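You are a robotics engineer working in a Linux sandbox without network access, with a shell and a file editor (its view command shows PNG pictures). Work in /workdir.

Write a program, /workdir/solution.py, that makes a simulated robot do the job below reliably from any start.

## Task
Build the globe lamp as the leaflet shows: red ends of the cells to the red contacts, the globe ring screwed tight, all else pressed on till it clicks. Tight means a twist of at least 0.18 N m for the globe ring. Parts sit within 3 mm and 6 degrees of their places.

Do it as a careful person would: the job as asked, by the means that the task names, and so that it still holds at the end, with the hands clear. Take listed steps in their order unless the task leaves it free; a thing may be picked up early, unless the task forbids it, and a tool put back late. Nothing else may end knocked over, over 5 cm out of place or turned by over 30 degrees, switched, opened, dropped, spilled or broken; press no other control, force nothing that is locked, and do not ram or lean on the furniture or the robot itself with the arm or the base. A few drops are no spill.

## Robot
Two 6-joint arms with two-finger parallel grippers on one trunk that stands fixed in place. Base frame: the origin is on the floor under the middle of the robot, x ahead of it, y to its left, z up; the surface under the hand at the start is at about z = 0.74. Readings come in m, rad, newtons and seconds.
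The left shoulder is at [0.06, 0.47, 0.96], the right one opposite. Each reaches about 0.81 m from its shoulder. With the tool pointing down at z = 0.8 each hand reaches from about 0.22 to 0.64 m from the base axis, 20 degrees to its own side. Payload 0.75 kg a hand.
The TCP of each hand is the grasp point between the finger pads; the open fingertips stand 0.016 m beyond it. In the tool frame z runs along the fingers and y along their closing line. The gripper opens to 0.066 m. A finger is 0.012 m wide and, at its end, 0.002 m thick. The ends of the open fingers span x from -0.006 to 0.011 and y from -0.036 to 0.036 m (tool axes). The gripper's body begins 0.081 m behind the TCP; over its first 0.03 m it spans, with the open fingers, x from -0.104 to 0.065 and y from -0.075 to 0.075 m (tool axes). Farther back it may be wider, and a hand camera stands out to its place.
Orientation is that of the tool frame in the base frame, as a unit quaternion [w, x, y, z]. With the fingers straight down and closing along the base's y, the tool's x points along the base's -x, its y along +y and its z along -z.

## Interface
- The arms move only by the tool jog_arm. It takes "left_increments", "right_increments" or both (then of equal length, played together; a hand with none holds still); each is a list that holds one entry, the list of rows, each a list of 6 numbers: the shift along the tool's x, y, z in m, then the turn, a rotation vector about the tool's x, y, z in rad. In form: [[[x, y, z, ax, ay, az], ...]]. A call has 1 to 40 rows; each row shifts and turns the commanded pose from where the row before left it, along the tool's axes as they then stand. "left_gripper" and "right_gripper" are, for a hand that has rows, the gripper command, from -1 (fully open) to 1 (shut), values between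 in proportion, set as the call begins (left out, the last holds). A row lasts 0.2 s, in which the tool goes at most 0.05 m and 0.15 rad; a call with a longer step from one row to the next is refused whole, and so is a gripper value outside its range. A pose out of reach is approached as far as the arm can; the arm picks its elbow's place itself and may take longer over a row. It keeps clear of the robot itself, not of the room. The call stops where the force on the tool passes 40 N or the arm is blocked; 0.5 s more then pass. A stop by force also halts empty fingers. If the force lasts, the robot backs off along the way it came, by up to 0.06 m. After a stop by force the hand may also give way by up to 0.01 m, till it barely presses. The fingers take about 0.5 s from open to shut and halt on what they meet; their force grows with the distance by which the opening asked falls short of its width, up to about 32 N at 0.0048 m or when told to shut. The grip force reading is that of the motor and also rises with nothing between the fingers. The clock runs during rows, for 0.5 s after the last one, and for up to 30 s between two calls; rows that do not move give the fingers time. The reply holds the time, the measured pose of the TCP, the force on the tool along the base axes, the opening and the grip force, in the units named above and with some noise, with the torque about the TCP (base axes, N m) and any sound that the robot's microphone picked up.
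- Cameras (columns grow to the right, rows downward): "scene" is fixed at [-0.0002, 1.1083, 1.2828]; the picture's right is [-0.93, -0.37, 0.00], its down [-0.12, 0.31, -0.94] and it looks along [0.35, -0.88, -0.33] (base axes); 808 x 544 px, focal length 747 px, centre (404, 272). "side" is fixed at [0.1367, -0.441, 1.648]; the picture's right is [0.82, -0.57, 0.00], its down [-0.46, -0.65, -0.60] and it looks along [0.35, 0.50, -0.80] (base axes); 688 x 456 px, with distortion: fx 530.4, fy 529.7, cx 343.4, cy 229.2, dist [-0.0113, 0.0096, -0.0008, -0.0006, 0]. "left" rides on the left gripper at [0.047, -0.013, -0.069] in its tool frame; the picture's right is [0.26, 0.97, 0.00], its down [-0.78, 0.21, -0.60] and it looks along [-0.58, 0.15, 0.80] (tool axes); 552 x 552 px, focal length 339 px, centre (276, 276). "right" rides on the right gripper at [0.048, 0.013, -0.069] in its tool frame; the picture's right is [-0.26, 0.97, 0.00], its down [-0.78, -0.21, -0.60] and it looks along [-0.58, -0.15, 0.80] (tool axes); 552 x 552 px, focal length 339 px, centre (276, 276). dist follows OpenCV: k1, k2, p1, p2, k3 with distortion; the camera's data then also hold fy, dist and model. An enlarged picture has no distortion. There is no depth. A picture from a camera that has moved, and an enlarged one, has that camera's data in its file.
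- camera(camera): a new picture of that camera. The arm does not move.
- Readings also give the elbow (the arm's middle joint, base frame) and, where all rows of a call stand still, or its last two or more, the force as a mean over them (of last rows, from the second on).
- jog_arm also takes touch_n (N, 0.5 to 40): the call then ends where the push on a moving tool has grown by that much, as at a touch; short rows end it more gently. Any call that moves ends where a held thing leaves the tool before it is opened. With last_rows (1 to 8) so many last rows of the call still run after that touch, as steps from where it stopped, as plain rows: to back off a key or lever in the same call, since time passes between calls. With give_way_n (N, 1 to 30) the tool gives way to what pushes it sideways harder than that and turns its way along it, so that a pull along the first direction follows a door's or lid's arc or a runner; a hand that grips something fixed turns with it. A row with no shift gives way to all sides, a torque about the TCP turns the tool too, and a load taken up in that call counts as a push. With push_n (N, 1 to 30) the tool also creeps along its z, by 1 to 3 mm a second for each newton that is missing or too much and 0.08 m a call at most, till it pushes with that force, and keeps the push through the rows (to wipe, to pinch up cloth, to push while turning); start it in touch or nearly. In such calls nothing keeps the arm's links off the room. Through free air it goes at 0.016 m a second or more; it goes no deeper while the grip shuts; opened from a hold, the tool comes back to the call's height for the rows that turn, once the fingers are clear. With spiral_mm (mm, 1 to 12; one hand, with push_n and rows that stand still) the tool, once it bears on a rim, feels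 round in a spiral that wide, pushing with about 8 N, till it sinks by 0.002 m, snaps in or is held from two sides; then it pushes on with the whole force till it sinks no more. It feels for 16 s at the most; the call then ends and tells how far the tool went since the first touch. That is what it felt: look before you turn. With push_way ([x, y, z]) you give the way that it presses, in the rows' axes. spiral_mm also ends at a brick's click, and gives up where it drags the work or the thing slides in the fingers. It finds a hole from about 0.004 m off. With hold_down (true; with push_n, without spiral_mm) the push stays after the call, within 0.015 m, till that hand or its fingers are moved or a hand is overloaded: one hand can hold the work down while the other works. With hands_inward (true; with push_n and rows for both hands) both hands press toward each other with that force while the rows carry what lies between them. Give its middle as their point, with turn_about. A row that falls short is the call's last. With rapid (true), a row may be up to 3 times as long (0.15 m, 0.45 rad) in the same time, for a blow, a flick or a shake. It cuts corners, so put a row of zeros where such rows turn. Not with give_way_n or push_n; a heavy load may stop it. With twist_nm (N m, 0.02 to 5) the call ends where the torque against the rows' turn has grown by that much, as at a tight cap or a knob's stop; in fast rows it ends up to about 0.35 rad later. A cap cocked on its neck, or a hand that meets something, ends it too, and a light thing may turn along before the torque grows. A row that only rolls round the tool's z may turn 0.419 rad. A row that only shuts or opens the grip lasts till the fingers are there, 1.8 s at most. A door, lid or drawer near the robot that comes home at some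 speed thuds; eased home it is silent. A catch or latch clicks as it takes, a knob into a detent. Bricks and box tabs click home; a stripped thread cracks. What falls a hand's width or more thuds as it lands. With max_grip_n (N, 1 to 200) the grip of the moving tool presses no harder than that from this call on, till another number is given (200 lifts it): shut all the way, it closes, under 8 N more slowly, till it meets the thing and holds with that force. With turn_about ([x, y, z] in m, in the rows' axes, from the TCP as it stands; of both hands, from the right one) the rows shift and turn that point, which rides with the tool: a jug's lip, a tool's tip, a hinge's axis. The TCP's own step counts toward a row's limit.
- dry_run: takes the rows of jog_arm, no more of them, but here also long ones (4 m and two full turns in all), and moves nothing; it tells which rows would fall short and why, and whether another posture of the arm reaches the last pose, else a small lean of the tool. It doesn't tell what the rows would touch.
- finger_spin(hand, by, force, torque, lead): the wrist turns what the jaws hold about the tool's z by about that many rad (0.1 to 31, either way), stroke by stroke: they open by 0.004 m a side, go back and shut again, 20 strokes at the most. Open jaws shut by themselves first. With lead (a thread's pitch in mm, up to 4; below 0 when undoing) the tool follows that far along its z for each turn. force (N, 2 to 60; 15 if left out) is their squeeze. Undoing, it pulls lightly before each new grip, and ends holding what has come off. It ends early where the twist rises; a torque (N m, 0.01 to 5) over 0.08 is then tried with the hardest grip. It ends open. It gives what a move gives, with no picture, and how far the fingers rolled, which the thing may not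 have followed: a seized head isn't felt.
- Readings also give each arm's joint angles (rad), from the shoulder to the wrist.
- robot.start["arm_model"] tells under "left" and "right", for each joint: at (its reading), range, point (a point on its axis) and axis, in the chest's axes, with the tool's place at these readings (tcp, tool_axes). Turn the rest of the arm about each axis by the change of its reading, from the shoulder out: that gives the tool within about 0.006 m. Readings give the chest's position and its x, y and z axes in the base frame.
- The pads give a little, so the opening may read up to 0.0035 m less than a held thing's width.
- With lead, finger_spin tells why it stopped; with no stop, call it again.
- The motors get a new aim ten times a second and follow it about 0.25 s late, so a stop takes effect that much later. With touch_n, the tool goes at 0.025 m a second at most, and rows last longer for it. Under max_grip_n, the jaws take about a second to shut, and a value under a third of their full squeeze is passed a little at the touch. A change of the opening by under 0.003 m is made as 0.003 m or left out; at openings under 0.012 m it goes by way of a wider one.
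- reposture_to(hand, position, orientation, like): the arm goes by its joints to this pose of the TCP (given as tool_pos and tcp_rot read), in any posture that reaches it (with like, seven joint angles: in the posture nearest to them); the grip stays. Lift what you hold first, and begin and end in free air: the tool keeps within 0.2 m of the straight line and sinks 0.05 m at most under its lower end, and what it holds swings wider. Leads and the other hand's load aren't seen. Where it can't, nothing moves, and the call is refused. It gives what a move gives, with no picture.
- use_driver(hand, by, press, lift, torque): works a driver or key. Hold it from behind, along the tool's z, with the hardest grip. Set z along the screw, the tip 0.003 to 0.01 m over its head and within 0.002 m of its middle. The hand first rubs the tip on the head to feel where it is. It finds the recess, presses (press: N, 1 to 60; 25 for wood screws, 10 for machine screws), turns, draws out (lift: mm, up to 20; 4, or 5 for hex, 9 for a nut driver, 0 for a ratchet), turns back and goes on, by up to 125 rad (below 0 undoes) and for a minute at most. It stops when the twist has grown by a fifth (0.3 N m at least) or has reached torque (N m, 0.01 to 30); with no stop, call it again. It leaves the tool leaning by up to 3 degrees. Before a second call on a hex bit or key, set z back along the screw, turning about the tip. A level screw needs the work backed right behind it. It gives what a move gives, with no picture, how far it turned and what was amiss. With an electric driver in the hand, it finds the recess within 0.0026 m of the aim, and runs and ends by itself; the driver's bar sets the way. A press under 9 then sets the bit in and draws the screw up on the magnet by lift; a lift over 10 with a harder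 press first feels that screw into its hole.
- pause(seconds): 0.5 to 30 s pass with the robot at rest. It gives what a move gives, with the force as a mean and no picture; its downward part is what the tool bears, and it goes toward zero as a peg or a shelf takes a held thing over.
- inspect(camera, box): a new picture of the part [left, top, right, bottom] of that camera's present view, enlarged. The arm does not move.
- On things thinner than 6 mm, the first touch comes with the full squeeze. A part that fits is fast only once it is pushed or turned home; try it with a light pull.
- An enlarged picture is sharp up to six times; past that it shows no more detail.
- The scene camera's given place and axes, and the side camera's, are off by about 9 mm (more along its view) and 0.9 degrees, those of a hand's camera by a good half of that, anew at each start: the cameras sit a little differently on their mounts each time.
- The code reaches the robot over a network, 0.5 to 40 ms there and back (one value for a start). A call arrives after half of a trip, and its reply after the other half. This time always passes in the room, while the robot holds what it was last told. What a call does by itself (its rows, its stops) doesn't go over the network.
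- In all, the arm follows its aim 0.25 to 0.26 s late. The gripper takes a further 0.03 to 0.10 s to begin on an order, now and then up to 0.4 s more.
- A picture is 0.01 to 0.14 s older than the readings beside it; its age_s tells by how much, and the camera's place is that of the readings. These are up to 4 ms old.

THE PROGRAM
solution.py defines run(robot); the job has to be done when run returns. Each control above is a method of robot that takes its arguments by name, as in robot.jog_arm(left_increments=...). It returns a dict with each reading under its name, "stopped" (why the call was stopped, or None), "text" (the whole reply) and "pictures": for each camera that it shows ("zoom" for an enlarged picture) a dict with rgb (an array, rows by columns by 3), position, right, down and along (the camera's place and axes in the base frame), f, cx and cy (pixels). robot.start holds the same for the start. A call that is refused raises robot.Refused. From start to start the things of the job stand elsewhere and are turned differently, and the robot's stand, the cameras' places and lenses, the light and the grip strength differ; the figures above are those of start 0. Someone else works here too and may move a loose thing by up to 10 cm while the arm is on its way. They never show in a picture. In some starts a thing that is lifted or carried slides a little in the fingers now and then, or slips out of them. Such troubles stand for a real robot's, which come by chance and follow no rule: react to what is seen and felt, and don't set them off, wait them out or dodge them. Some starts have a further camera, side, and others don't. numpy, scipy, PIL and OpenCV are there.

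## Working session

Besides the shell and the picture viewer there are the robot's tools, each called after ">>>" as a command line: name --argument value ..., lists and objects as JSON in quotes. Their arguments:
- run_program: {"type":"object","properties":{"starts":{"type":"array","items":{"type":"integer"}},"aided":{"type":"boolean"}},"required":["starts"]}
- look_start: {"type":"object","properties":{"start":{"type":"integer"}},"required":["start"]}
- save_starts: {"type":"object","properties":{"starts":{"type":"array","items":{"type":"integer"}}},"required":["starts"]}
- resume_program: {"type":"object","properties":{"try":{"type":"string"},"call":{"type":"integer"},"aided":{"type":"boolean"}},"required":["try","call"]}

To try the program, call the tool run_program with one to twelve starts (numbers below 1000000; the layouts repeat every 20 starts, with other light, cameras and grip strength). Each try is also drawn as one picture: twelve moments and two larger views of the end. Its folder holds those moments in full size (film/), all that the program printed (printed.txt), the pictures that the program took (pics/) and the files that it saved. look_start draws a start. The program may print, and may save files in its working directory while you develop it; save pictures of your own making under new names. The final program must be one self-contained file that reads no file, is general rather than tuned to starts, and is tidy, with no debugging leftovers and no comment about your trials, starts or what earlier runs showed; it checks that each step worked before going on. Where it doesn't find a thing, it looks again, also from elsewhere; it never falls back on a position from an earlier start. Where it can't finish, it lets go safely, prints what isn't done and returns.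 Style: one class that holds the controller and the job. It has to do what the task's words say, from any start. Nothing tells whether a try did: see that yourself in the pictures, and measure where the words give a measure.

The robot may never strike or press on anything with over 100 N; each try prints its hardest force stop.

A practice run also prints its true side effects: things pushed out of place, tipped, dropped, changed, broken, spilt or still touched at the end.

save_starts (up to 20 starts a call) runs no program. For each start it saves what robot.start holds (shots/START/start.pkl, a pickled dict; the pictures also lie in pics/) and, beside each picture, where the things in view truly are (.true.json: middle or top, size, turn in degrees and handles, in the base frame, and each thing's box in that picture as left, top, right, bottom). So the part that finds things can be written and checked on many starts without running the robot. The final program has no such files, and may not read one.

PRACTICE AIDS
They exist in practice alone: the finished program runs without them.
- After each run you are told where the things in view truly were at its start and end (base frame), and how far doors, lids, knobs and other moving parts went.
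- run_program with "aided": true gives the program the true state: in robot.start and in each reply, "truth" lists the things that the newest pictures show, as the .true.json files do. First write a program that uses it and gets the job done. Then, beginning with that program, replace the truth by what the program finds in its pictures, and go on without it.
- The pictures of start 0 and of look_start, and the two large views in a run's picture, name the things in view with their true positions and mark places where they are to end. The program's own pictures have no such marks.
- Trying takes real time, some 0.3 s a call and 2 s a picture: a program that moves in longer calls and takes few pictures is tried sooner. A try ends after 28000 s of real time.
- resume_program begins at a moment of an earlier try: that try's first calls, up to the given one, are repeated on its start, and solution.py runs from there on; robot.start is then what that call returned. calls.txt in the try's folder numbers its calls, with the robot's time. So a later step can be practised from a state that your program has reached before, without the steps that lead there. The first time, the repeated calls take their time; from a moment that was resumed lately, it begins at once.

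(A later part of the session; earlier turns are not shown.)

```bash
cd /workdir; cat src/g_job.py | head -520
```

```text
# ---------------------------------------------------------------- the controller and the job

# Where the left hand looks over the table (the right one mirrors it): x, y, z, then yaw, lean and its way in degrees.
SURVEY = [(0.27, 0.50, 1.00, 0, 0, 0), (0.40, 0.42, 0.95, 70, 15, -90), (0.46, 0.42, 0.91, -100, 20, 60),
          (0.50, 0.32, 0.98, -10, 5, 180), (0.28, 0.30, 0.90, 20, 18, 160), (0.45, 0.22, 0.89, -140, 25, -20),
          (0.27, 0.15, 1.02, 0, 8, 150), (0.46, 0.12, 0.97, 0, 8, -60), (0.36, 0.08, 0.89, 60, 22, -110),
          (0.29, 0.00, 0.95, -50, 0, 0), (0.49, 0.02, 0.90, -110, 33, -45), (0.36, 0.03, 0.90, -10, 15, 10)]
LAGS = np.array([(-3, -26, -8, -4, -3, -3), (1.5, 10, 4, 0, 2, 3)]) * 0.001
STIFFNESS = np.array([43, 200, 300, 10.4, 37, 10.4])
LEAST_MOVE = np.array([0.6, 1.5, 1.5, 1.5, 1.5, 4]) * 0.001
ORIGIN = np.zeros(3)
GOOD_MATCH = 0.45
LIGHT_PUSH, STEADY_PUSH, FIRM_PUSH = 14, 19, 34
SEAT_SHIFTS = [pose(np.array([x, y, 0]) * 1.6 * MM) for x, y in ((0, 0), (0, 0), (1, 0), (0, 1), (-1, 0), (0, -1))]
TIGHT_TWIST, AMPLE_TWIST, WRIST_ROLL = 0.21, 0.28, 2.65


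class Trouble(Exception):
    """A step went wrong, and has to be tried anew."""


def new_thing(kind, T=None):
    return SimpleNamespace(kind=kind, mesh=SHAPES[kind], T=T, lost=T is None)


def survey_poses(arm):
    return [downward((x, y * arm.side, z), *np.radians([yaw * arm.side, lean, towards * arm.side]))
            for x, y, z, yaw, lean, towards in SURVEY]


class LampBuilder:
    def __init__(self, robot):
        self.robot, self.reply = robot, robot.start
        self.arms = [self.new_arm("left", 1), self.new_arm("right", -1)]
        self.things, self.base, self.base_spot = [], new_thing("base"), None
        self.clicked, self.running_twists = False, []

    # ------------------------------------------------------------ readings

    def new_arm(self, name, side):
        start = self.robot.start
        model = start["arm_model"][name]
        chest = pose(start["chest position"], np.transpose(start["chest axes"]))
        arm = SimpleNamespace(name=name, side=side, at=np.take(model["at"], JOINTS),
                              range=np.take(model["range"], JOINTS, 0), errors=np.zeros(len(ERROR_SPREAD)),
                              axes=unit(np.take(model["axis"], JOINTS, 0)) @ chest[:3, :3].T,
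                              points=apply(chest, np.take(model["point"], JOINTS, 0)),
                              tool_at=chest @ pose(model["tcp"], np.transpose(model["tool_axes"])),
                              lags=LAGS.copy(), load=None)
        arm.shoulder, arm.aim = arm.points[1], arm.at.copy()
        arm.hand_length = np.linalg.norm(arm.tool_at[:3, 3] - arm.points[4])
        arm.mount = inv(arm.tool_at) @ self.read_camera(start["pictures"][name])
        return arm

    @staticmethod
    def read_camera(picture):
        return pose(picture["position"], np.transpose([picture[k] for k in ("right", "down", "along")]))

    def reading(self, arm, name):
        return np.array(self.reply[f"{arm.name}_{name}"])

    def joints(self, arm):
        """The joint angles that best agree with the rounded readings of joints and tool."""
        q = self.reading(arm, "joint angles")[JOINTS]
        read = pose(self.reading(arm, "tool_pos"), Rotation.from_quat(np.roll(self.reading(arm, "tcp_rot"), -1)).as_matrix())
        T, axes, points = chain(arm, q)
        weight = np.repeat([4.0, 0.5], 3)
        J = twists(axes, points, T[:3, 3]) * weight[:, None]
        return q + np.linalg.solve(J.T @ J + np.eye(6), J.T @ (gap(read, T) * weight))

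    def tool(self, arm):
        return true_chain(arm, self.joints(arm))[0]

    def twist(self, arm):
        """The torque against a turn about the tool's z."""
        return -self.reading(arm, "ft_torque") @ chain(arm, self.joints(arm))[0][:3, 2]

    # ------------------------------------------------------------ moving

    def send(self, arm, aims, **options):
        """Sends motor aims as rows of tool increments; tells whether they all ran."""
        way = [arm.aim]
        for aim in aims:
            step = gap(chain(arm, aim)[0], chain(arm, way[-1])[0])
            count = int(max(np.linalg.norm(step[:3]) / 0.046, np.linalg.norm(step[3:]) / 0.14)) + 1
            way += list(np.linspace(way[-1], aim, count + 1)[1:])
        poses = [chain(arm, q)[0] for q in way]
        steps = [inv(a) @ b for a, b in zip(poses, poses[1:])]
        rows = [np.r_[step[:3, 3], rotvec(step)].tolist() for step in steps]
        for first in range(0, len(rows), 40):
            self.reply = self.robot.jog_arm(**{arm.name + "_increments": [rows[first:first + 40]]}, **options)
            self.clicked |= "snap" in str(self.reply.get("heard"))
            arm.aim = self.joints(arm) if self.reply["stopped"] else way[min(first + 40, len(rows))]
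            if arm.load and not arm.load.lost:
                if "left the tool" in self.reply["text"] or self.reading(arm, "opening") < max(arm.width - 6 * MM, MM):
                    self.lose(arm.load, "slipped out of the fingers")
            if self.reply["stopped"]:
                return False
        return True

    def follow(self, arm, path, free=True):
        """Takes the joints along a path, leading each by the lag at which friction lets it go.
        Where the hand ends in free air, it learns those lags."""
        q = self.joints(arm)
        lag, aims, way, turned = arm.aim - q, [], np.zeros(6), q
        for point in path:
            moving = np.abs(point - q) > LEAST_MOVE
            turned = np.where(moving & (np.sign(point - q) != way), q, turned)
            way = np.where(moving, np.sign(point - q), way)
            edge = np.where(way > 0, arm.lags[1], arm.lags[0])
            if aims:
                lag = np.where(moving, edge, lag)
            else:
                lag = np.where(moving & ((edge - lag) * way > 0), edge, lag)
                aims.append(q + lag - moving * way * LEAST_MOVE)
            q = np.where(moving, point, q)
            aims.append(q + lag)
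        if not self.send(arm, aims) and free:
            raise Trouble(self.reply["stopped"])
        after = self.joints(arm)
        for j in np.flatnonzero(way * free):
            side = int(way[j] > 0)
            surprise = arm.aim[j] - after[j] - arm.lags[side, j]
            stuck = (after - turned)[j] / (q - turned)[j] < 0.3
            common = surprise - np.clip(surprise, -0.004, 0.004)
            arm.lags[:, j] += 0.8 * common * (not stuck)
            arm.lags[side, j] += 0.8 * surprise if stuck else 0.35 * (surprise - common)
        middle, half = arm.lags.mean(0), np.diff(LAGS, axis=0)[0] / 2
        arm.lags = middle + np.outer((-1, 1), np.clip(np.diff(arm.lags, axis=0)[0] / 2, 0.4 * half, 1.5 * half + 0.003))

    def glide(self, arm, T, step, free=True):
        self.follow(arm, line(arm, self.joints(arm), T, step), free)

    def settle(self, arm, T, point, within, tries):
        """Nudges the joints till a point of the tool is within so many mm of where T puts it."""
        within = np.array([within, within, 1.5, 18, 18, 18]) * 0.001
        for _ in range(tries):
            q = self.joints(arm)
            now, axes, points = true_chain(arm, q)
            miss = gap(T @ pose(point), now @ pose(point)) / within
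            if np.abs(miss).max() < 1:
                return
            if np.abs(miss * within)[:3].max() > 0.015:
                raise Trouble("the hand didn't get to its place")
            J = twists(axes, points, apply(now, point)) / within[:, None]
            used, step = np.zeros(6, bool), np.zeros(6)
            while np.abs(miss - J @ step).max() > 0.45 and not used.all():
                gain = (J.T @ (miss - J @ step)) ** 2 / (J ** 2).sum(0) * (1, 0.5, 0.7, 1, 1, 1)
                used[np.where(used, -1, gain).argmax()] = True
                step[used] = np.linalg.lstsq(J[:, used], miss, rcond=None)[0]
            self.follow(arm, [np.clip(q + step, *joint_limits(arm))])

    def clearance(self, arm, tools):
        """How far the hand and its load would stay above everything at each tool pose."""
        points = [fingers_at(self.reading(arm, "opening")), BODY_POINTS]
        if arm.load:
            points.append(apply(inv(arm.held), box_of(arm.load.mesh, 0.014)))
        return headroom(self.room(arm.load)[10], placed(tools, np.vstack(points)))

    def cross(self, arm, T):
        """Goes up, over everything, and down to T."""
        path, now = [self.joints(arm)], self.tool(arm)
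        way = np.array([true_chain(arm, q)[0] for q in path + line(arm, path[0], T, 0.015)])
        top = (way[:, 2, 3] - self.clearance(arm, way)).max() + (0.06 if arm.load is self.base else 0.018)
        if not arm.load and np.linalg.norm((T - now)[:2, 3]) > 0.05:
            top = max(top, TABLE + 0.115)
        for stop in (raised(now, max(top - now[2, 3], 0)), raised(T, max(top - T[2, 3], 0)), T):
            if np.abs(gap(stop, true_chain(arm, path[-1])[0])).max() > 0.002:
                path += line(arm, path[-1], stop, 0.028 if arm.load else 0.04)
        self.follow(arm, path[1:] or path)

    def park(self, arm):
        T = survey_poses(arm)[0]
        if np.abs(gap(T, self.tool(arm))[:3]).max() > 0.03:
            self.cross(arm, T)

    def travel(self, arm, T):
        for other in self.arms:
            if other is not arm:
                self.park(other)
        self.cross(arm, T)

    def grip(self, arm, opening):
        self.send(arm, [arm.aim], **{arm.name + "_gripper": float(np.clip(1 - 2 * opening / FULL_OPENING, -1, 1))})

    def bear(self, arm, T, point, force, depth, entry=np.inf):
        """Takes a point of the tool step by step down the vertical through where T puts it, till it bears with a
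        force, something clicks, or it is a depth beyond. Above an entry height it doesn't push firmly.
        Gives the height at which it ends."""
        lags, heights = arm.lags.copy(), [np.inf]
        try:
            for _ in range(45):
                now, axes, points = true_chain(arm, self.joints(arm))
                height, push = apply(now - T, point)[2], self.reading(arm, "ft_force")[2]
                missing = (force if height < entry else min(force, STEADY_PUSH)) - push
                heights.append(height)
                if self.clicked or missing < 1 or height < -depth:
                    break
                if height < 0 or (heights[-2] - height < 0.7 * MM and push > 4):
                    self.settle(arm, raised(T, height), point, 0.7, 1)
                    lead = -twists(axes, points, apply(now, point))[2] * min(missing, 4) / STIFFNESS
                    arm.lags = arm.lags + lead
                    if not self.send(arm, [arm.aim + lead / 2, arm.aim + lead]):
                        break
                elif 18 * MM < height < heights[1] - 8 * MM:
                    self.glide(arm, raised(T, height - 10 * MM), 0.004)
                else:
                    self.settle(arm, raised(T, height - 2.5 * MM), point, 0.5, 1)
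                    self.settle(arm, raised(T, apply(self.tool(arm) - T, point)[2]), point, 1.1, 2)
        finally:
            arm.lags = lags
        return heights[-1]

    def relax(self, arm):
        self.send(arm, np.linspace(arm.aim, self.joints(arm) + arm.lags.mean(0), 4)[1:])

    # ------------------------------------------------------------ seeing

    def scene(self, without=None):
        return [(thing.mesh, thing.T) for thing in self.things if not thing.lost and thing is not without]

    def room(self, without=None):
        moving = [without] + [arm.load for arm in self.arms]
        return room_in([(thing.mesh, thing.T) for thing in self.things
                        if thing.T is not None and not any(thing is other for other in moving)])

    @staticmethod
    def lose(thing, reason):
        thing.lost = True
        raise Trouble(f"the {thing.kind} {reason}")

    def look(self, arm):
        picture = self.robot.camera(camera=arm.name)["pictures"][arm.name]
        q, f = solve_joints(arm, self.read_camera(picture) @ inv(arm.mount), self.joints(arm), chain), picture["f"]
        return SimpleNamespace(rgb=np.array(picture["rgb"]), arm=arm, q=q, C=camera_model(arm, q)[0],
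                               K=np.array([[f, 0, picture["cx"] - 0.5], [0, f, picture["cy"] - 0.5], [0, 0, 1]]),
                               opening=self.reading(arm, "opening"))

    def see(self, arm):
        """A new view. It also tells how the hand's load now sits in the fingers."""
        view, thing = prepare(self.look(arm)), arm.load
        if not thing or thing.lost:
            return view
        tool = true_chain(arm, view.q)[0]
        thing.T = tool @ inv(arm.held)
        if in_sight(view, thing, self.scene(thing)):
            T, quality = match_held(view, thing, tool, self.scene(thing))
            if quality < 0.8 * GOOD_MATCH:
                self.lose(thing, "is not seen in the fingers")
            thing.T, arm.held = T, inv(T) @ tool
        view.free &= clear_of(view, [(thing.mesh, thing.T)])
        return view

    def refit(self, thing, views, search=6):
        """Makes sure that a resting thing is where it is thought to be, and notes its exact pose."""
        if level(thing.T) and abs(thing.T[2, 3] - TABLE) < 3 * MM:
            thing.T = flat(*thing.T[:2, 3], heading(thing.T))
        tilt = 1.0 if lying(thing.T) else 0.1
        T, quality = match(views, thing, free_to([search, search, 0.4], [tilt, tilt, search]), self.scene(thing), search)
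        if quality < GOOD_MATCH:
            self.lose(thing, "is not where it was")
        thing.T, thing.lost = loop_turned(views, T) if thing.kind == "hat" else T, False

    def spot(self, thing, views):
        """Looks for a thing all over the views."""
        rests = list(PARTS[thing.kind].rests)
        if thing.T is not None and thing is not self.base:
            rests.append(raised(rests[0], 24 * MM))
        T, quality = locate(views, thing, rests, self.scene(thing))
        if quality > GOOD_MATCH:
            thing.T = loop_turned(nearest_views(views, T[:3, 3]), T) if thing.kind == "hat" else T
            thing.lost = False
            if thing.kind == "cell" and abs(T[2, 3] - rests[1][2, 3]) < 3 * MM:
                self.things.append(new_thing("cell rest", flat(*T[:2, 3], np.arctan2(T[1, 2], T[0, 2]))))

    def find(self, thing):
        """Looks for a lost thing from ever more places, beginning near where it last was."""
        last = (0.45, 0, TABLE) if thing.T is None else thing.T[:3, 3]
        places = [(arm, T) for arm in self.arms for T in survey_poses(arm)]
        places.sort(key=lambda place: np.linalg.norm((apply(place[1], (-0.06, 0, 0.2)) - last)[:2]))
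        views = []
        for first, end in ((0, 3), (3, 8), (8, len(places))):
            for arm, T in sorted(places[first:end], key=lambda place: place[0].side):
                self.travel(arm, raised(T, max(0.04 - self.clearance(arm, T), 0.04)))
                views.append(self.see(arm))
            self.spot(thing, views)
            if not thing.lost:
                return
        raise Trouble(f"the {thing.kind} is nowhere to be seen")

    def survey(self):
        """Looks over the table with both hands, learns the arms' errors, and finds what lies there."""
        views = []
        for arm in self.arms:
            arm.errors = np.zeros(len(ERROR_SPREAD))
            for T in survey_poses(arm):
                self.travel(arm, T)
                views.append(self.look(arm))
            arm.table_colour = table_colour(views[-len(SURVEY):])
        if not calibrate(self.arms, views) < 0.8 * MM:
            raise Trouble("the pictures of the table don't agree")
        views = [prepare(view) for view in views]
        score, motion = sweep([halved(view) for view in views], leaflet_probes(), np.radians(np.arange(-150, -30, 2)), [])
        if score > GOOD_MATCH:
            self.things.append(new_thing("leaflet", motion @ lies()))
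        self.things += [self.base, *map(new_thing, ("cover", "globe", "hat", "cell", "cell", "ring", "stick"))]
        stand = new_thing("wooden ring")
        for thing in self.things + [stand]:
            if thing.lost:
                self.spot(thing, views)
        if not stand.lost:
            self.things.append(stand)
        return True

    # ------------------------------------------------------------ handling

    def pick(self, thing, move):
        """Takes a thing up, unless a close look shows that the grip has to be planned anew."""
        arm, planned = move.arm, thing.T
        self.grip(arm, FULL_OPENING)
        self.travel(arm, above(thing, move.tool))
        self.refit(thing, [self.see(arm)])
        if (np.abs(gap(thing.T, planned)) > np.repeat([0.008, 0.15], 3)).any():
            return
        self.glide(arm, above(thing, thing.T @ inv(planned) @ move.tool, 0.009), 0.012)
        self.refit(thing, [self.see(arm)], 2)
        tool = thing.T @ inv(planned) @ move.tool
        self.grip(arm, opening_for(move.width))
        self.glide(arm, tool, 0.009)
        self.settle(arm, tool, PAD, 1, 8)
        self.grip(arm, 0)
        if not -5 * MM < self.reading(arm, "opening") - move.width < 3 * MM:
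            self.grip(arm, opening_for(max(move.width, self.reading(arm, "opening"))))
            self.glide(arm, above(thing, tool), 0.012)
            self.lose(thing, "was missed")
        off = inv(self.tool(arm)) @ tool
        arm.held = arm.first_held = move.held @ inv(pose(off[:3, 3] * (1, 0, 1), rotvec(off) * Y))
        arm.load, arm.width, arm.bare_lags, arm.origin = thing, move.width, arm.lags.copy(), thing.T
        self.glide(arm, raised(self.tool(arm), 0.03), 0.01)
        self.see(arm)
        self.check_grip(arm)

    def check_grip(self, arm):
        if np.linalg.norm(apply(arm.held - arm.first_held, PAD)) > 4 * MM:
            self.lose(arm.load, "has slid in the fingers")

    @staticmethod
    def unload(arm):
        thing, arm.load, arm.lags = arm.load, None, arm.bare_lags
        return thing

    def release(self, arm):
        """Lets the load go where it is, and draws the hand clear of it."""
        thing = self.unload(arm)
        self.grip(arm, letting_go(arm.width))
        self.glide(arm, above(thing, self.tool(arm)), 0.01)
        self.grip(arm, FULL_OPENING)

    def set_down(self, arm, goal):
        thing = arm.load
        self.travel(arm, raised(goal @ arm.held, 0.02))
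        self.see(arm)
        arm.lags = arm.bare_lags
        self.glide(arm, raised(goal @ arm.held, -MM), 0.005, free=False)
        self.relax(arm)
        thing.T = goal
        self.release(arm)
        self.refit(thing, [self.see(arm)])

    def put_back(self, arm):
        """Empties the hand: whatever is still between the fingers goes back to where it was taken from."""
        arm.load.lost = True
        self.grip(arm, 0)
        if self.reading(arm, "opening") > 1.5 * MM:
            self.set_down(arm, arm.origin)
        else:
            self.unload(arm)
            self.glide(arm, raised(self.tool(arm), 0.04), 0.012)
            self.grip(arm, FULL_OPENING)

    def look_past(self, arm, search):
        """Checks the base's pose in a new view, unless the load hides too much of it; tells whether it could."""
        view = self.see(arm)
        shown = arm.load.kind != "cover" and in_sight(view, self.base, [], 140)
        if shown:
            self.refit(self.base, [view], search)
        return shown

    def look_around(self, arm):
        """Checks the base's pose from both sides, with the camera turned down where it looks level."""
        over, views = self.tool(arm), []
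        for side in (1, -1):
            self.travel(arm, raised(over @ pose(Y * 0.065 * side, Y * 0.55 * (over[2, 0] < -0.7)), 0.03))
            views.append(self.see(arm))
        self.refit(self.base, views)

    def offer(self, arm, seat, entry):
        """Lets the load down on a seat of the base, and pushes it home once it is below an entry height.
        Gives how far above the seat it ends."""
        spec = PARTS[arm.load.kind]
        self.glide(arm, raised(self.base.T @ seat @ arm.held, max(spec.gate + 4 * MM, 0.02)), 0.007)
        self.look_past(arm, 2)
        self.check_grip(arm)
        tool, middle = self.base.T @ seat @ arm.held, inv(arm.held)[:3, 3]
        self.glide(arm, raised(tool, spec.gate + 2 * MM), 0.005)
        self.settle(arm, raised(tool, spec.gate + MM), middle, 0.5, 8)
        self.clicked = False
        height = self.bear(arm, tool, middle, FIRM_PUSH if spec.press else LIGHT_PUSH, 2.5 * MM, entry)
        self.relax(arm)
        return height

    def insert(self, arm, goal):
        """Brings the load to its seat, pushes it home and lets it go."""
        thing, spec, base = arm.load, PARTS[arm.load.kind], self.base
        seat, hover = inv(base.T) @ goal, top_of(base) + 0.015 - apply(goal, thing.mesh.points)[:, 2].min()
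        self.travel(arm, raised(goal @ arm.held, hover))
        if not self.look_past(arm, 6):
            self.look_around(arm)
        self.glide(arm, raised(base.T @ seat @ arm.held, hover), 0.015)
        heights = []
        for shift in SEAT_SHIFTS:
            heights.append(self.offer(arm, shift @ seat, spec.proud))
            if self.clicked or heights[-1] < spec.proud:
                break
        else:
            self.offer(arm, SEAT_SHIFTS[np.argmin(heights)] @ seat, np.inf)
        thing.T = base.T @ seat
        if not self.clicked:
            self.see(arm)
            miss = gap(thing.T, base.T @ seat)
            if miss[2] > spec.proud or np.hypot(*miss[:2]) > 4 * MM:
                self.glide(arm, raised(self.tool(arm), spec.gate + 0.01 - miss[2]), 0.004, free=False)
                raise Trouble(f"the {thing.kind} doesn't enter its seat")
        self.release(arm)
        if spec.press and not self.clicked:
            self.press(thing)
        if thing.kind != "ring":
            self.confirm(arm, thing, seat)
            base.mesh = joined(base.mesh, thing.mesh, seat)
        self.things = [other for other in self.things if other is not thing]

    def press(self, thing):
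        """Presses a part home with the fingertips."""
        point, way, opening, _, _ = PARTS[thing.kind].press
        tools = leaning_tools(closing_axes(way, thing.T), np.radians(np.arange(-24, 25, 8)))
        tools[:, :3, 3] = apply(thing.T, point) - tools[:, :3, :3] @ TIP
        costs = np.array([strain(arm, tools) for arm in self.arms])
        arm, tool = self.arms[costs.min(1).argmin()], tools[costs.min(0).argmin()]
        self.grip(arm, opening)
        self.travel(arm, raised(tool, 0.008))
        self.settle(arm, raised(tool, 0.006), TIP, 1, 4)
        self.bear(arm, tool, TIP, FIRM_PUSH + 3, PARTS[thing.kind].proud + 4 * MM)
        self.relax(arm)
        self.glide(arm, raised(self.tool(arm), 0.04), 0.012)
        self.grip(arm, FULL_OPENING)

    def confirm(self, arm, thing, seat):
        """Checks that a part is seen in its seat, and that it has clicked if it should."""
        view, spec = self.see(arm), PARTS[thing.kind]
        self.refit(self.base, [view], 3)
        thing.T = self.base.T @ seat
        T, quality = match([view], thing, free_to(3, 4), self.scene(thing), 3)
        seated = quality > GOOD_MATCH and np.linalg.norm(gap(T, thing.T)[:3]) < spec.proud + 1.5 * MM
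        if not (seated or self.clicked and quality > GOOD_MATCH / 2):
            self.lose(thing, "is not in its seat")
        if spec.press and not self.clicked:
            raise Trouble(f"the {thing.kind} didn't click")

    # ------------------------------------------------------------ the job

    def loose(self, kind=None):
        return [thing for thing in self.things if thing.kind in PARTS and PARTS[thing.kind].seats and kind in (None, thing.kind)]

    def place_base(self):
        """Brings the base to where the hands can work on it; tells whether it is there."""
        base = self.base
        if self.base_spot is not None and level(base.T) and np.linalg.norm(gap(base.T, self.base_spot)[:3]) < 0.03:
            return True
        move, stay = base_move(self.arms, base, self.loose(), self.room)
        if any(arm.load is base for arm in self.arms):
            self.set_down(move.arm, move.goal)
        elif move.cost < stay - 1:
            self.pick(base, move)
            return False
        self.base_spot = base.T
        return True

    def mount(self, kind, place=0):
        """Takes the next step of bringing a part to its seat; tells whether it is there."""
        holding = [arm.load for arm in self.arms if arm.load and arm.load.kind == kind]
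        if not holding and kind in ("cell", "cover", "stick") and not self.place_base():
            return False
        seat = PARTS[kind].seats[place]
        thing, move = min(((thing, next_move(self.arms, thing, self.base.T @ seat, self.room(thing)))
                           for thing in holding or self.loose(kind)), key=lambda plan: plan[1].cost)
        if move.cost == np.inf:
            self.lose(thing, "is out of the hands' reach")
        if not holding:
            self.pick(thing, move)
        elif not move.final:
            self.set_down(move.arm, move.goal)
        else:
            self.insert(move.arm, move.goal)
            return True
        return False

    def see_ring(self, arm, ring):
        """Notes where the base and the ring on its neck now are; gives the ring's height on the base."""
        view, last = self.see(arm), ring.T[2, 3] - self.base.T[2, 3]
        view.free, free = view.free & clear_of(view, [(ring.mesh, ring.T)]), view.free
        self.refit(self.base, [view], 8)
        view.free = free
        T, quality = max((match([view], new_thing("ring", self.base.T @ on_neck(height)[0]), free_to([0.3, 0.3, 3], 0.5),
                                self.scene(), 2) for height in (last / MM, 35, 50, 65, 80)), key=lambda found: found[1])
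        if quality < GOOD_MATCH:
            raise Trouble("the ring is not seen on the neck")
        ring.T = T
        return T[2, 3] - self.base.T[2, 3]
```

```bash
cd /workdir; sed -n 520,620p src/g_job.py; cat src/d_parts.py; cat dev/harness.py; cat dev/brief.sh dev/seg.sh
```

```text
        return T[2, 3] - self.base.T[2, 3]

    def stroke(self, arm):
        """Turns the gripped ring as far as the wrist goes, steadying the base; tells whether it got tight."""
        self.clicked = False
        self.bear(arm, raised(self.tool(arm), MM), ORIGIN, STEADY_PUSH, 20 * MM)
        q = self.joints(arm)
        angle, roll = WRIST_ROLL + arm.side * q[5], -arm.side * np.eye(6)[5]
        sunk = solve_joints(arm, raised(self.tool(arm), -1.5 * THREAD_PITCH * angle / (2 * np.pi)), q) - q
        if self.send(arm, np.linspace(arm.aim, arm.aim + roll * angle + sunk, 41)[1:], twist_nm=0.24):
            self.running_twists.append(self.twist(arm))
            return False
        self.bear(arm, raised(self.tool(arm), MM), ORIGIN, STEADY_PUSH, 8 * MM)
        twists = [0, 0]
        while len(twists) < 18 and min(twists[-3:]) < AMPLE_TWIST:
            self.send(arm, [arm.aim + roll * (0.003 if twists[-1] > AMPLE_TWIST else 0.015)])
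            twists.append(self.twist(arm) - np.clip(np.median(self.running_twists[:3] or 0.15), 0.1, 0.3))
        return sorted(twists)[-3] > TIGHT_TWIST

    def tighten(self):
        """Screws the ring down stroke by stroke; tells whether it is tight and at the end of its thread."""
        ring = new_thing("ring", self.base.T @ on_neck(34)[0])
        arm = min(self.arms, key=lambda arm: strain(arm, ring_grip(arm, ring.T)))
        wound_back = pose(turn=-Z * WRIST_ROLL)
        self.grip(arm, FULL_OPENING)
        self.travel(arm, raised(ring_grip(arm, ring.T) @ wound_back, 0.095))
        self.see_ring(arm, ring)
        for _ in range(10):
            self.glide(arm, raised(ring_grip(arm, ring.T) @ wound_back, 0.02), 0.03)
            self.see_ring(arm, ring)
            tool = ring_grip(arm, ring.T) @ wound_back
            self.glide(arm, tool, 0.008)
            self.settle(arm, tool, PAD * Z, 0.6, 6)
            self.grip(arm, 0)
            tight = self.stroke(arm)
            self.relax(arm)
            self.grip(arm, FULL_OPENING)
            self.glide(arm, raised(self.tool(arm), 0.022), 0.01)
            if self.see_ring(arm, ring) < RING_HOME + 1.5 * MM and tight:
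                self.glide(arm, raised(self.tool(arm), 0.075), 0.015)
                self.base.mesh = joined(self.base.mesh, ring.mesh, on_neck(RING_HOME / MM)[0])
                return True
        return False

    def persist(self, step, *arguments):
        """Repeats a step till it is done, looking anew for whatever went astray; tells whether it got done."""
        troubles = 0
        for _ in range(40):
            try:
                for arm in self.arms:
                    if arm.load and arm.load.lost:
                        self.put_back(arm)
                for thing in self.things:
                    if thing.lost:
                        self.find(thing)
                if step(*arguments):
                    return True
            except (Trouble, self.robot.Refused) as trouble:
                print("Trouble:", trouble)
                troubles += 1
                if troubles == 7:
                    break
        return False

    def withdraw(self, arm):
        """Puts back whatever the hand still holds, and takes it clear of the work."""
        for _ in range(4):
            try:
                if arm.load:
                    self.put_back(arm)
                self.grip(arm, FULL_OPENING)
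                return self.park(arm)
            except (Trouble, self.robot.Refused) as trouble:
                print("Trouble:", trouble)

    def build(self):
        steps = {"finding the parts": (self.survey,), "the first cell": (self.mount, "cell", 0),
                 "the second cell": (self.mount, "cell", 1), "the cell cover": (self.mount, "cover"),
                 "the light stick": (self.mount, "stick"), "the globe": (self.mount, "globe"),
                 "the globe ring": (self.mount, "ring"), "tightening the ring": (self.tighten,),
                 "the hat": (self.mount, "hat")}
        for name, step in list(steps.items()):
            if not self.persist(*step):
                break
            del steps[name]
        for arm in self.arms:
            self.withdraw(arm)
        print("Not done: " + ", ".join(steps) if steps else "The lamp is built.")


def run(robot):
    LampBuilder(robot).build()


# ---------------------------------------------------------------- the lamp's parts (sizes in mm)
# Each part stands on its frame's origin; the cells' z runs to their red end, the base's x to its red contacts.

def base_solids():
    neck = pose((-50, 0, 0))
    solids = [block((0, 0, 12), (180, 82.5, 24), YELLOW, 4.5),
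              moved(lathe([(22, 24, YELLOW), (24, 24, YELLOW), (24, 42, YELLOW), (22, 42, YELLOW)]), neck),
              moved(lathe([(5, 24, BLACK), (11.5, 24, BLACK), (11.5, 30, BLACK), (5, 30, BLACK)], 24), neck)]
    for y in (-17, 17):
        solids += [block((38, y, 25.15), (59.6, 9.3, 2.3), BLACK)]
        solids += [block((38 + x, y, 32), (2.2, 13.2, 16), colour) for x, colour in ((35, RED), (-35, BLACK))]
        solids += [block((38 + x, y + side, 30), (5, 1.7, 12), BLACK) for x in (-22, 22) for side in (-10.8, 10.8)]
    return solids


def hat_solids():
    wire = 1.6 * np.array([(np.cos(a), np.sin(a)) for a in np.arange(6) * np.pi / 3])
    hoops = [np.c_[(9.2 + wire[:, 0]) * np.cos(a), wire[:, 1], 17.7 + (12.4 + wire[:, 0]) * np.sin(a)]
             for a in np.linspace(0, np.pi, 7)]
    cap = lathe([(0, 0, YELLOW), (27, 0, YELLOW), (27, 11.3, YELLOW), (8, 18.6, YELLOW), (0, 18.6, YELLOW)])
    return [cap] + [hull(np.vstack(pair), STEEL) for pair in zip(hoops, hoops[1:])]


SHAPES = {
    "base": shape(*base_solids()),
    "cell": shape(lathe([(0, -32.5, BLUE), (9.05, -32.5, BLUE), (9.05, 18.7, RED), (9.05, 31, RED), (3.7, 31, STEEL),
                         (3.7, 32.4, STEEL), (0, 32.4, STEEL)], 24)),
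    "cover": shape(block((0, 0, 13.15), (81.2, 66.8, 26.3), BLACK, 0.8), block((0, 0, 30.8), (43, 13, 17), BLACK, 2.5)),
    "stick": shape(lathe([(0, -4.6, STEEL), (3.3, -4.6, STEEL), (4.3, -1.6, STEEL), (4.3, 0, GREEN), (16.45, 0, GREEN),
                          (16.45, 3.3, GREEN), (8.6, 3.3, WHITE), (8.6, 44.6, WHITE), (6.6, 46.6, WHITE),
                          (0, 46.6, WHITE)], 28)),
    "globe": shape(lathe([(r, z, WHITE) for r, z in ((18.3, 0), (19.7, 0), (21.1, 4.9), (24.6, 4.9), (24.6, 8.3),
                                                     (21.1, 8.3), (21.1, 78), (20.1, 80), (18.3, 80))])),
    "ring": shape(lathe([(r, z, BLACK) for r, z in ((26.2, 0), (29.2, 0), (29.2, 16.5), (28.2, 17.5), (21.6, 17.5),
                                                    (21.6, 14.5), (26.2, 14.5))])),
    "hat": shape(*hat_solids()),
    "leaflet": shape(*[block((0, 96.5 + 5 * k, 4.4 + 17.3 * k), (440, 193 - 10 * k, 17.3), WHITE) for k in range(16)]),
    "wooden ring": shape(lathe([(0, 0, PALE_WOOD), (21.8, 0, PALE_WOOD), (21.8, 10, PALE_WOOD), (4.8, 10, DARK),
                                (0, 10, DARK)], 28)),
    "cell rest": shape(block((0, 0, 4), (60, 42, 8), PALE_WOOD),
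                       *[block((x, y, 10.5), (7, 4, 5), PALE_WOOD) for x in (-20, 20) for y in (-11, 11)]),
}
ROUND = None


def lies(height=0.0, tilt=0.0):
    """The pose of a part that rests on the table, tilted by so many degrees."""
    return pose(Z * (TABLE + height * MM), Y * np.radians(tilt))


def on_neck(height):
    return [pose(np.array([-50, 0, height]) * MM)]


def hold(point, way, width, floor=0.0, short=0.0):
    """Where the pads go, along which axis they close (any, if ROUND), how wide the part is there, the height of what lies
    below them, and how far they stay short of the point."""
    return np.array(point) * MM, way, width * MM, floor * MM, short * MM


def part(holds=(), rests=(lies(),), seats=(), turns=1, gate=0.0, proud=0.0, lean=0.0, press=None):
    """How a part is handled.

    holds: where it can be gripped, best first
    rests: how it may lie on the table
    seats: its places on the base, each of which takes it in so many turns
    gate: how far above its seat it begins to enter
    proud: how far above its seat it may rest once it has entered
    lean: by how many degrees the hand may lean as it pushes
    press: where the fingertips can press on it, if it clicks home
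    """
    return SimpleNamespace(holds=holds, rests=rests, seats=seats, turns=turns, gate=gate * MM, proud=proud * MM,
                           lean=np.radians(lean), press=press)


PARTS = {
    "base": part([hold((-50, 0, 34), ROUND, 48, 24)]),
    "cell": part([hold((0, 0, 0), ROUND, 18)], [lies(9.05, 90), lies(17, 90)],
                 [pose(np.array([38, y, 36]) * MM, Y * np.pi / 2) for y in (17, -17)],
                 gate=15, proud=9, lean=30, press=hold((-9, 0, 0), Z, 0)),
    "cover": part([hold((0, 0, 33), Y, 13, 26.3), hold((0, 0, 33), X, 43, 26.3)], [lies()],
                  [pose(np.array([38, 0, 24]) * MM)], 2, gate=17, proud=5, lean=35, press=hold((0, 0, 39.3), X, 0)),
    "stick": part([hold((0, 0, 27), ROUND, 17), hold((0, 0, 1.6), ROUND, 33), hold((0, 0, 1.6), Z, 4, short=15),
                   *[hold((-2, -6 * slant, 22), (-0.187, slant, 1), 52) for slant in (0, -0.45, 0.45, -0.75, 0.75)]],
                  [lies(16.2, 100.6)], on_neck(30), 24,
                  gate=6, proud=3, lean=62, press=hold((0, 0, 46.6), ROUND, 0)),
    "globe": part([hold((0, 0, 17), ROUND, 42, 8.3)], [lies(), lies(24.7, 92.8)], on_neck(37.1), 24,
                  gate=6.5, proud=2.5, lean=35),
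    "ring": part([hold((0, 0, 8), ROUND, 58)], [lies()], on_neck(36.2), 24, gate=69, proud=60, lean=12),
    "hat": part([hold((0, 0, 7), ROUND, 54)], [lies()], on_neck(108.7), 2,
                gate=10, proud=5, lean=30, press=hold((0, 0, 16), Y, 26)),
    "wooden ring": part(),
}
RING_HOME, THREAD_PITCH = 30.6 * MM, 2 * MM
from lamp1 import *
import lamp1 as L, resource, pickle, os, time, vis, traceback, glob
np.set_printoptions(precision=1,suppress=True,linewidth=200)
DATA=[]; LOG=None; B=None
def log(*a): print('[%d %.0f]'%(B.robot.n,B.reply['clock']),*a,file=LOG,flush=True)
class Spy:
    def __init__(s,robot): s.r=robot; s.start=robot.start; s.Refused=robot.Refused; s.n=0; s.truth=None
    def __getattr__(s,k):
        f=getattr(s.r,k)
        def g(**kw):
            r=f(**kw); s.n+=1
            extra={k:v for k,v in r.items() if k not in s.start and 'mean force' not in k and 'joints allow' not in k and k not in('pictures','truth','taken','stops so far')}
            if extra: log('   **',k,extra)
            if 'truth' in r: s.truth=r['truth']
            return r
        return g
def fmt(T): return '%s tilt %.1f yaw %.1f'%(T[:3,3]*1000-(0,0,740),np.degrees(np.arccos(np.clip(T[2,2],-1,1))),np.degrees(np.arctan2(T[1,2],T[0,2]) if lying(T) else heading(T)))
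def dgap(A,C): d=gap(A,C); return '%s %s'%(d[:3]*1000,np.degrees(d[3:]))
def match2(views,thing,spread,others,search=6):
    T,q=match(views,thing,spread,others,search)
    if hasattr(thing,'kind'):
        log('     match',thing.kind,'pic',[v.k for v in views],'s%d q %.2f col %.2f'%(search,q,agreement(views,thing.mesh,T,others)),dgap(T,thing.T))
        if len(views)==1: views[0].asked.append((thing.kind,thing.mesh,thing.T,spread,others,search,T,q))
        for v in views: v.shown[thing.kind]=v.shown.get(thing.kind) if thing.kind in v.shown and v.shown[thing.kind][2]>q-0.05 else (thing.mesh,T,q)
    return T,q
L.match=match2
def held2(view,thing,tool,others):
    L.match=match
    try: T,q=match_held(view,thing,tool,others)
    finally: L.match=match2
    log('     held',thing.kind,'pic [%d] q %.2f'%(view.k,q),dgap(T,thing.T),'slid %.1f'%(1000*np.linalg.norm(apply(inv(T)@tool-view.arm.first_held,PAD))))
    view.asked.append(('held',thing.kind,thing.mesh,thing.T,tool,others,T,q)); view.shown[thing.kind]=(thing.mesh,T,q)
    return T,q
L.match_held=held2
class Dev(LampBuilder):
    k=0; pending=()
    def flush(s,keep=0):
        while len(s.pending)>keep:
            v,s.pending=s.pending[0],s.pending[1:]
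            if v.shown: v.free=clear_of(v,fingers_of(v))
            if v.k>24: cv2.imwrite('o%03d.jpg'%v.k,vis.overlay(L,v,[x[:2] for x in v.shown.values()])[:,:,::-1])
            pickle.dump(dict(png=cv2.imencode('.jpg',v.rgb,[1,97,cv2.IMWRITE_JPEG_SAMPLING_FACTOR,0x111111])[1],arm=v.arm.name,q=v.q,C=v.C,K=v.K,opening=v.opening,asked=v.asked,shown={k:x[1:] for k,x in v.shown.items()}),open('v%03d.pkl'%v.k,'wb'))
    def look(s,arm):
        v=super().look(arm); s.k+=1; v.k=s.k; v.shown={}; v.asked=[]; s.pending+=(v,)
        d=gap(true_chain(arm,v.q)[0],s.tool(arm))[:3]*1000
        if abs(d).max()>0.3: log('   crept',d)
        if s.k>24: s.flush(3)
        return v
    def persist(s,step,*a):
        s.reply=s.robot.pause(seconds=0.5)
        pickle.dump({k:v for k,v in vars(s).items() if k not in('robot','reply','pending')},open('state%d.pkl'%s.robot.n,'wb')); log('==========',step.__name__,a,'checkpoint',s.robot.n)
        return super().persist(step,*a)
    def state(s,a): return '%s tool %s F %s open %.1f'%(a.name,s.tool(a)[:3,3]*1000-(0,0,740),s.reading(a,'ft_force'),s.reading(a,'opening')*1000)
    def send(s,arm,aims,**o):
        r=super().send(arm,aims,**o); DATA.append((s.robot.n,arm.name,arm.aim,s.joints(arm),s.reading(arm,'ft_force'),s.reading(arm,'ft_torque'),arm.lags.copy()))
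        if getattr(s,'verbose',0): log('       .',s.state(arm),'twist %.2f q7 %.2f'%(s.twist(arm),s.joints(arm)[5]),*([dgap(s.tool(arm)@inv(arm.held),s.base.T@s.seat)] if arm.load else []))
        return r
    def bear(s,*a,**k):
        old=getattr(s,'verbose',0); s.verbose=1; arm=a[0]; log('   bear',a[3],s.state(arm),*([dgap(s.tool(arm)@inv(arm.held),s.base.T@s.seat)] if arm.load else []))
        try: return super().bear(*a,**k)
        finally: s.verbose=old
    def stroke(s,arm):
        s.verbose=1
        try: return super().stroke(arm)
        finally: s.verbose=0
    def settle(s,arm,T,point,*a):
        n=s.robot.n; super().settle(arm,T,point,*a); getattr(s,'verbose',0) or log('   settle',s.robot.n-n,dgap(s.tool(arm)@pose(point),T@pose(point)))
    def grip(s,arm,o):
        super().grip(arm,o)
        if o==0: log('   shut',s.state(arm))
    def spot(s,thing,views):
        super().spot(thing,views); log('  spot',thing.kind,len(views),'LOST' if thing.lost else fmt(thing.T))
    def lose(s,thing,reason): log('LOSE',thing.kind,reason); super().lose(thing,reason)
    def see_ring(s,*a): h=super().see_ring(*a); log('   ring height %.1f'%(h*1000),'base',fmt(s.base.T)); return h
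    def pick(s,thing,move):
        log('PICK',thing.kind,move.arm.name,'cost %.1f w %.0f lean %.0f>%.0f'%(move.cost,move.width*1000,np.degrees(lean_of(move.tool)),np.degrees(lean_of(move.goal@move.held))),fmt(thing.T),'->',fmt(move.goal)); return super().pick(thing,move)
    def set_down(s,arm,goal): log('SET_DOWN',arm.load.kind,arm.name,'lean %.0f'%np.degrees(lean_of(goal@arm.held)),fmt(goal)); return super().set_down(arm,goal)
    def insert(s,arm,goal): log('INSERT',arm.load.kind,arm.name,'lean %.0f'%np.degrees(lean_of(goal@arm.held)),fmt(goal)); s.seat=inv(s.base.T)@goal; return super().insert(arm,goal)
    def press(s,thing): log('PRESS',thing.kind); return super().press(thing)
    def offer(s,*a): h=super().offer(*a); log('   OFFER %.1f'%(h*1000),'clicked' if s.clicked else ''); return h
def print2(*a): print(*a); log('SAY',*a)
L.print=print2
def run(robot,resume=None,skip=0,cls=Dev):
    global LOG,B
    LOG=open('log.txt','w'); t0=time.time()
    if resume:
        B=cls.__new__(cls); vars(B).update(pickle.load(open(resume,'rb'))); B.robot=Spy(robot); B.reply=robot.start
        for t in B.things:
            if t.kind!='base': t.mesh=SHAPES[t.kind]
        real=B.persist; count=iter(range(99)); cls.persist0=cls.persist; cls.persist=lambda s,*a: next(count)<skip or cls.persist0(s,*a)
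    else: B=cls(Spy(robot))
    try: B.build()
    except Exception: print(traceback.format_exc()[-900:]); log(traceback.format_exc())
    finally: B.flush(); pickle.dump(DATA,open('data.pkl','wb')); pickle.dump(B.arms,open('arms.pkl','wb')); print('calls',B.robot.n,'pics',B.k,'real %.0f cpu %.0f rss %d'%(time.time()-t0,time.process_time(),resource.getrusage(0).ru_maxrss/1024))
for d in "$@"; do echo "#### $d"; grep -E "PICK|SET_DOWN|INSERT|OFFER|SAY|PRESS|spot .* [0-9] |\*\* .*stopped|ring height" /workdir/runs/*$d/log.txt | sed -E 's/ +/ /g; s/\.[0-9]?( |\])/\1/g' | awk '/ring height/{r=r" "$5;next} {if(r)print "  ring heights",r; r=""; print}' | cut -c1-150; done
awk -v a=$2 -v b=$3 '{n=substr($1,2)+0} n>=a && n<=b' /workdir/runs/*$1/log.txt | grep -v -E "s8 q|crept" | sed -E 's/ +/ /g; s/\[ /[/g; s/ \]/]/g; s/(left|right) tool \[[^]]*\] //; s/twist [-0-9.]+ q7 [-0-9.]+ //; s/^\[([0-9]+) [0-9]+\]/\1/' | cut -c1-140
```

>>> run_program --starts '[61,68,78,79,80,81]'

```text
start 61: the program ran to its end; ended at 853 s after 471 calls; force stops 0; side effects: none; picture: runs/035_start61/film.png
truly, at the start (base frame, m): lamp base middle [0.626, 0.116, 0.761], turned -89.0 degrees; lamp globe middle [0.503, -0.109, 0.78], turned 82.0 degrees; lamp cell middle [0.362, -0.021, 0.757], turned -139.0 degrees; lamp cell middle [0.391, -0.054, 0.757], turned -139.0 degrees; cell cover middle [0.481, -0.234, 0.759], turned 122.0 degrees; light stick middle [0.434, 0.313, 0.753], turned 106.0 degrees; globe ring middle [0.697, 0.267, 0.749], turned 168.0 degrees; lamp hat middle [0.437, 0.184, 0.756], turned 6.0 degrees; cell rest middle [0.375, -0.036, 0.746], turned -139.0 degrees; wooden ring middle [0.544, 0.245, 0.745], turned -103.0 degrees
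truly, at the end (base frame, m): lamp base middle [0.331, 0.084, 0.761], turned -151.0 degrees; lamp globe middle [0.375, 0.108, 0.817], turned 136.0 degrees; lamp cell middle [0.307, 0.05, 0.776], turned -151.0 degrees; lamp cell middle [0.29, 0.08, 0.776], turned -151.0 degrees; cell cover middle [0.298, 0.065, 0.784], turned -152.0 degrees; light stick middle [0.375, 0.108, 0.791], turned 50.0 degrees; globe ring middle [0.375, 0.108, 0.779], turned 160.0 degrees; lamp hat middle [0.375, 0.108, 0.865], turned 31.0 degrees
The lamp is built.
calls 471 pics 88 real 1601 cpu 167 rss 457

start 68: the program ran to its end; ended at 913 s after 519 calls; force stops 0; side effects: none; picture: runs/035_start68/film.png
truly, at the start (base frame, m): lamp base middle [0.445, 0.046, 0.761], turned -169.0 degrees; lamp globe middle [0.617, -0.082, 0.78], turned -134.0 degrees; lamp cell middle [0.426, -0.215, 0.757], turned -60.0 degrees; lamp cell middle [0.464, -0.193, 0.757], turned -60.0 degrees; cell cover middle [0.62, -0.235, 0.759], turned 47.0 degrees; light stick middle [0.556, 0.157, 0.753], turned 169.0 degrees; globe ring middle [0.395, 0.277, 0.749], turned -151.0 degrees; lamp hat middle [0.548, 0.325, 0.756], turned -158.0 degrees; cell rest middle [0.444, -0.205, 0.746], turned -60.0 degrees; wooden ring middle [0.441, 0.161, 0.745], turned -87.0 degrees
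truly, at the end (base frame, m): lamp base middle [0.336, 0.009, 0.761], turned -86.0 degrees; lamp globe middle [0.333, 0.059, 0.817], turned -104.0 degrees; lamp cell middle [0.322, -0.03, 0.777], turned -85.0 degrees; lamp cell middle [0.356, -0.027, 0.776], turned -86.0 degrees; cell cover middle [0.339, -0.029, 0.784], turned 95.0 degrees; light stick middle [0.333, 0.059, 0.79], turned 37.0 degrees; globe ring middle [0.333, 0.059, 0.779], turned 155.0 degrees; lamp hat middle [0.333, 0.059, 0.865], turned 96.0 degrees; cell rest middle [0.445, -0.205, 0.746], turned -60.0 degrees
Trouble: the globe has slid in the fingers
Trouble: the ring has slid in the fingers
The lamp is built.
calls 519 pics 97 real 1760 cpu 184 rss 457

start 78: the program ran to its end; ended at 918 s after 494 calls; force stops 0; side effects: none; picture: runs/035_start78/film.png
truly, at the start (base frame, m): lamp base middle [0.584, 0.097, 0.761], turned -64.0 degrees; lamp globe middle [0.652, 0.323, 0.78], turned -44.0 degrees; lamp cell middle [0.389, -0.103, 0.757], turned -90.0 degrees; lamp cell middle [0.433, -0.104, 0.757], turned -90.0 degrees; cell cover middle [0.598, -0.218, 0.759], turned -94.0 degrees; light stick middle [0.456, 0.063, 0.753], turned -38.0 degrees; globe ring middle [0.547, 0.315, 0.749], turned 179.0 degrees; lamp hat middle [0.291, 0.038, 0.756], turned -100.0 degrees; cell rest middle [0.409, -0.103, 0.746], turned -90.0 degrees; wooden ring middle [0.463, 0.182, 0.745], turned -88.0 degrees
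truly, at the end (base frame, m): lamp base middle [0.284, -0.116, 0.761], turned -86.0 degrees; lamp globe middle [0.282, -0.066, 0.817], turned -99.0 degrees; lamp cell middle [0.305, -0.152, 0.777], turned -86.0 degrees; lamp cell middle [0.271, -0.155, 0.776], turned -86.0 degrees; cell cover middle [0.288, -0.154, 0.784], turned 94.0 degrees; light stick middle [0.282, -0.066, 0.79], turned -36.0 degrees; globe ring middle [0.282, -0.066, 0.779], turned 113.0 degrees; lamp hat middle [0.282, -0.066, 0.865], turned -85.0 degrees
The lamp is built.
calls 494 pics 93 real 1705 cpu 188 rss 456

start 79: the program ran to its end; ended at 1030 s after 565 calls; force stops 0; side effects: none; picture: runs/035_start79/film.png
truly, at the start (base frame, m): lamp base middle [0.491, 0.085, 0.761], turned 108.0 degrees; lamp globe middle [0.598, 0.301, 0.78], turned -103.0 degrees; lamp cell middle [0.41, -0.136, 0.757], turned -69.0 degrees; lamp cell middle [0.451, -0.12, 0.757], turned -69.0 degrees; cell cover middle [0.606, -0.155, 0.759], turned -43.0 degrees; light stick middle [0.49, 0.282, 0.753], turned 13.0 degrees; globe ring middle [0.601, 0.149, 0.749], turned -158.0 degrees; lamp hat middle [0.503, 0.353, 0.756], turned -104.0 degrees; wooden ring middle [0.409, 0.246, 0.745], turned -84.0 degrees; cell rest middle [0.429, -0.129, 0.746], turned -69.0 degrees
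truly, at the end (base frame, m): lamp base middle [0.312, 0.033, 0.761], turned -87.0 degrees; lamp globe middle [0.31, 0.082, 0.817], turned -134.0 degrees; lamp cell middle [0.332, -0.004, 0.776], turned -87.0 degrees; lamp cell middle [0.298, -0.006, 0.776], turned -86.0 degrees; cell cover middle [0.315, -0.005, 0.784], turned -87.0 degrees; light stick middle [0.31, 0.083, 0.79], turned 38.0 degrees; globe ring middle [0.31, 0.083, 0.779], turned 172.0 degrees; lamp hat middle [0.31, 0.082, 0.865], turned -84.0 degrees; wooden ring middle [0.409, 0.246, 0.745], turned -84.0 degrees
Trouble: the cell slipped out of the fingers
Trouble: the stick has slid in the fingers
Trouble: the stick has slid in the fingers
The lamp is built.
calls 565 pics 112 real 1991 cpu 197 rss 457

start 80: the program ran to its end; ended at 844 s after 464 calls; force stops 0; side effects: none; picture: runs/035_start80/film.png
truly, at the start (base frame, m): lamp base middle [0.522, 0.026, 0.761], turned 120.0 degrees; lamp globe middle [0.333, 0.102, 0.78], turned 28.0 degrees; lamp cell middle [0.356, -0.094, 0.757], turned -74.0 degrees; lamp cell middle [0.398, -0.082, 0.757], turned -74.0 degrees; cell cover middle [0.541, -0.275, 0.759], turned -54.0 degrees; light stick middle [0.528, 0.172, 0.757], turned -134.0 degrees; globe ring middle [0.623, 0.279, 0.749], turned 17.0 degrees; lamp hat middle [0.369, 0.275, 0.756], turned -161.0 degrees; cell rest middle [0.375, -0.089, 0.746], turned -74.0 degrees; wooden ring middle [0.524, 0.207, 0.745], turned -80.0 degrees
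truly, at the end (base frame, m): lamp base middle [0.459, 0.096, 0.761], turned -59.0 degrees; lamp globe middle [0.435, 0.14, 0.817], turned 35.0 degrees; lamp cell middle [0.494, 0.073, 0.776], turned -60.0 degrees; lamp cell middle [0.465, 0.055, 0.776], turned -60.0 degrees; cell cover middle [0.479, 0.064, 0.784], turned 121.0 degrees; light stick middle [0.435, 0.14, 0.791], turned 68.0 degrees; globe ring middle [0.435, 0.14, 0.779], turned -16.0 degrees; lamp hat middle [0.435, 0.14, 0.865], turned 119.0 degrees
Trouble: the base is not where it was
The lamp is built.
calls 464 pics 93 real 1575 cpu 167 rss 457

start 81: the program ran to its end; ended at 867 s after 481 calls; force stops 0; side effects: none; picture: runs/035_start81/film.png
truly, at the start (base frame, m): lamp base middle [0.626, 0.116, 0.761], turned -89.0 degrees; lamp globe middle [0.503, -0.109, 0.78], turned 82.0 degrees; lamp cell middle [0.362, -0.021, 0.757], turned -139.0 degrees; lamp cell middle [0.391, -0.054, 0.757], turned -139.0 degrees; cell cover middle [0.481, -0.234, 0.759], turned 122.0 degrees; light stick middle [0.434, 0.313, 0.753], turned 106.0 degrees; globe ring middle [0.697, 0.267, 0.749], turned 168.0 degrees; lamp hat middle [0.437, 0.184, 0.756], turned 6.0 degrees; cell rest middle [0.375, -0.036, 0.746], turned -139.0 degrees
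truly, at the end (base frame, m): lamp base middle [0.335, 0.077, 0.761], turned -145.0 degrees; lamp globe middle [0.376, 0.105, 0.817], turned 127.0 degrees; lamp cell middle [0.294, 0.068, 0.776], turned -145.0 degrees; lamp cell middle [0.314, 0.041, 0.776], turned -145.0 degrees; cell cover middle [0.304, 0.055, 0.784], turned -145.0 degrees; light stick middle [0.376, 0.105, 0.79], turned 41.0 degrees; globe ring middle [0.376, 0.106, 0.779], turned 174.0 degrees; lamp hat middle [0.376, 0.105, 0.865], turned 35.0 degrees
The lamp is built.
calls 481 pics 89 real 1596 cpu 169 rss 457
```

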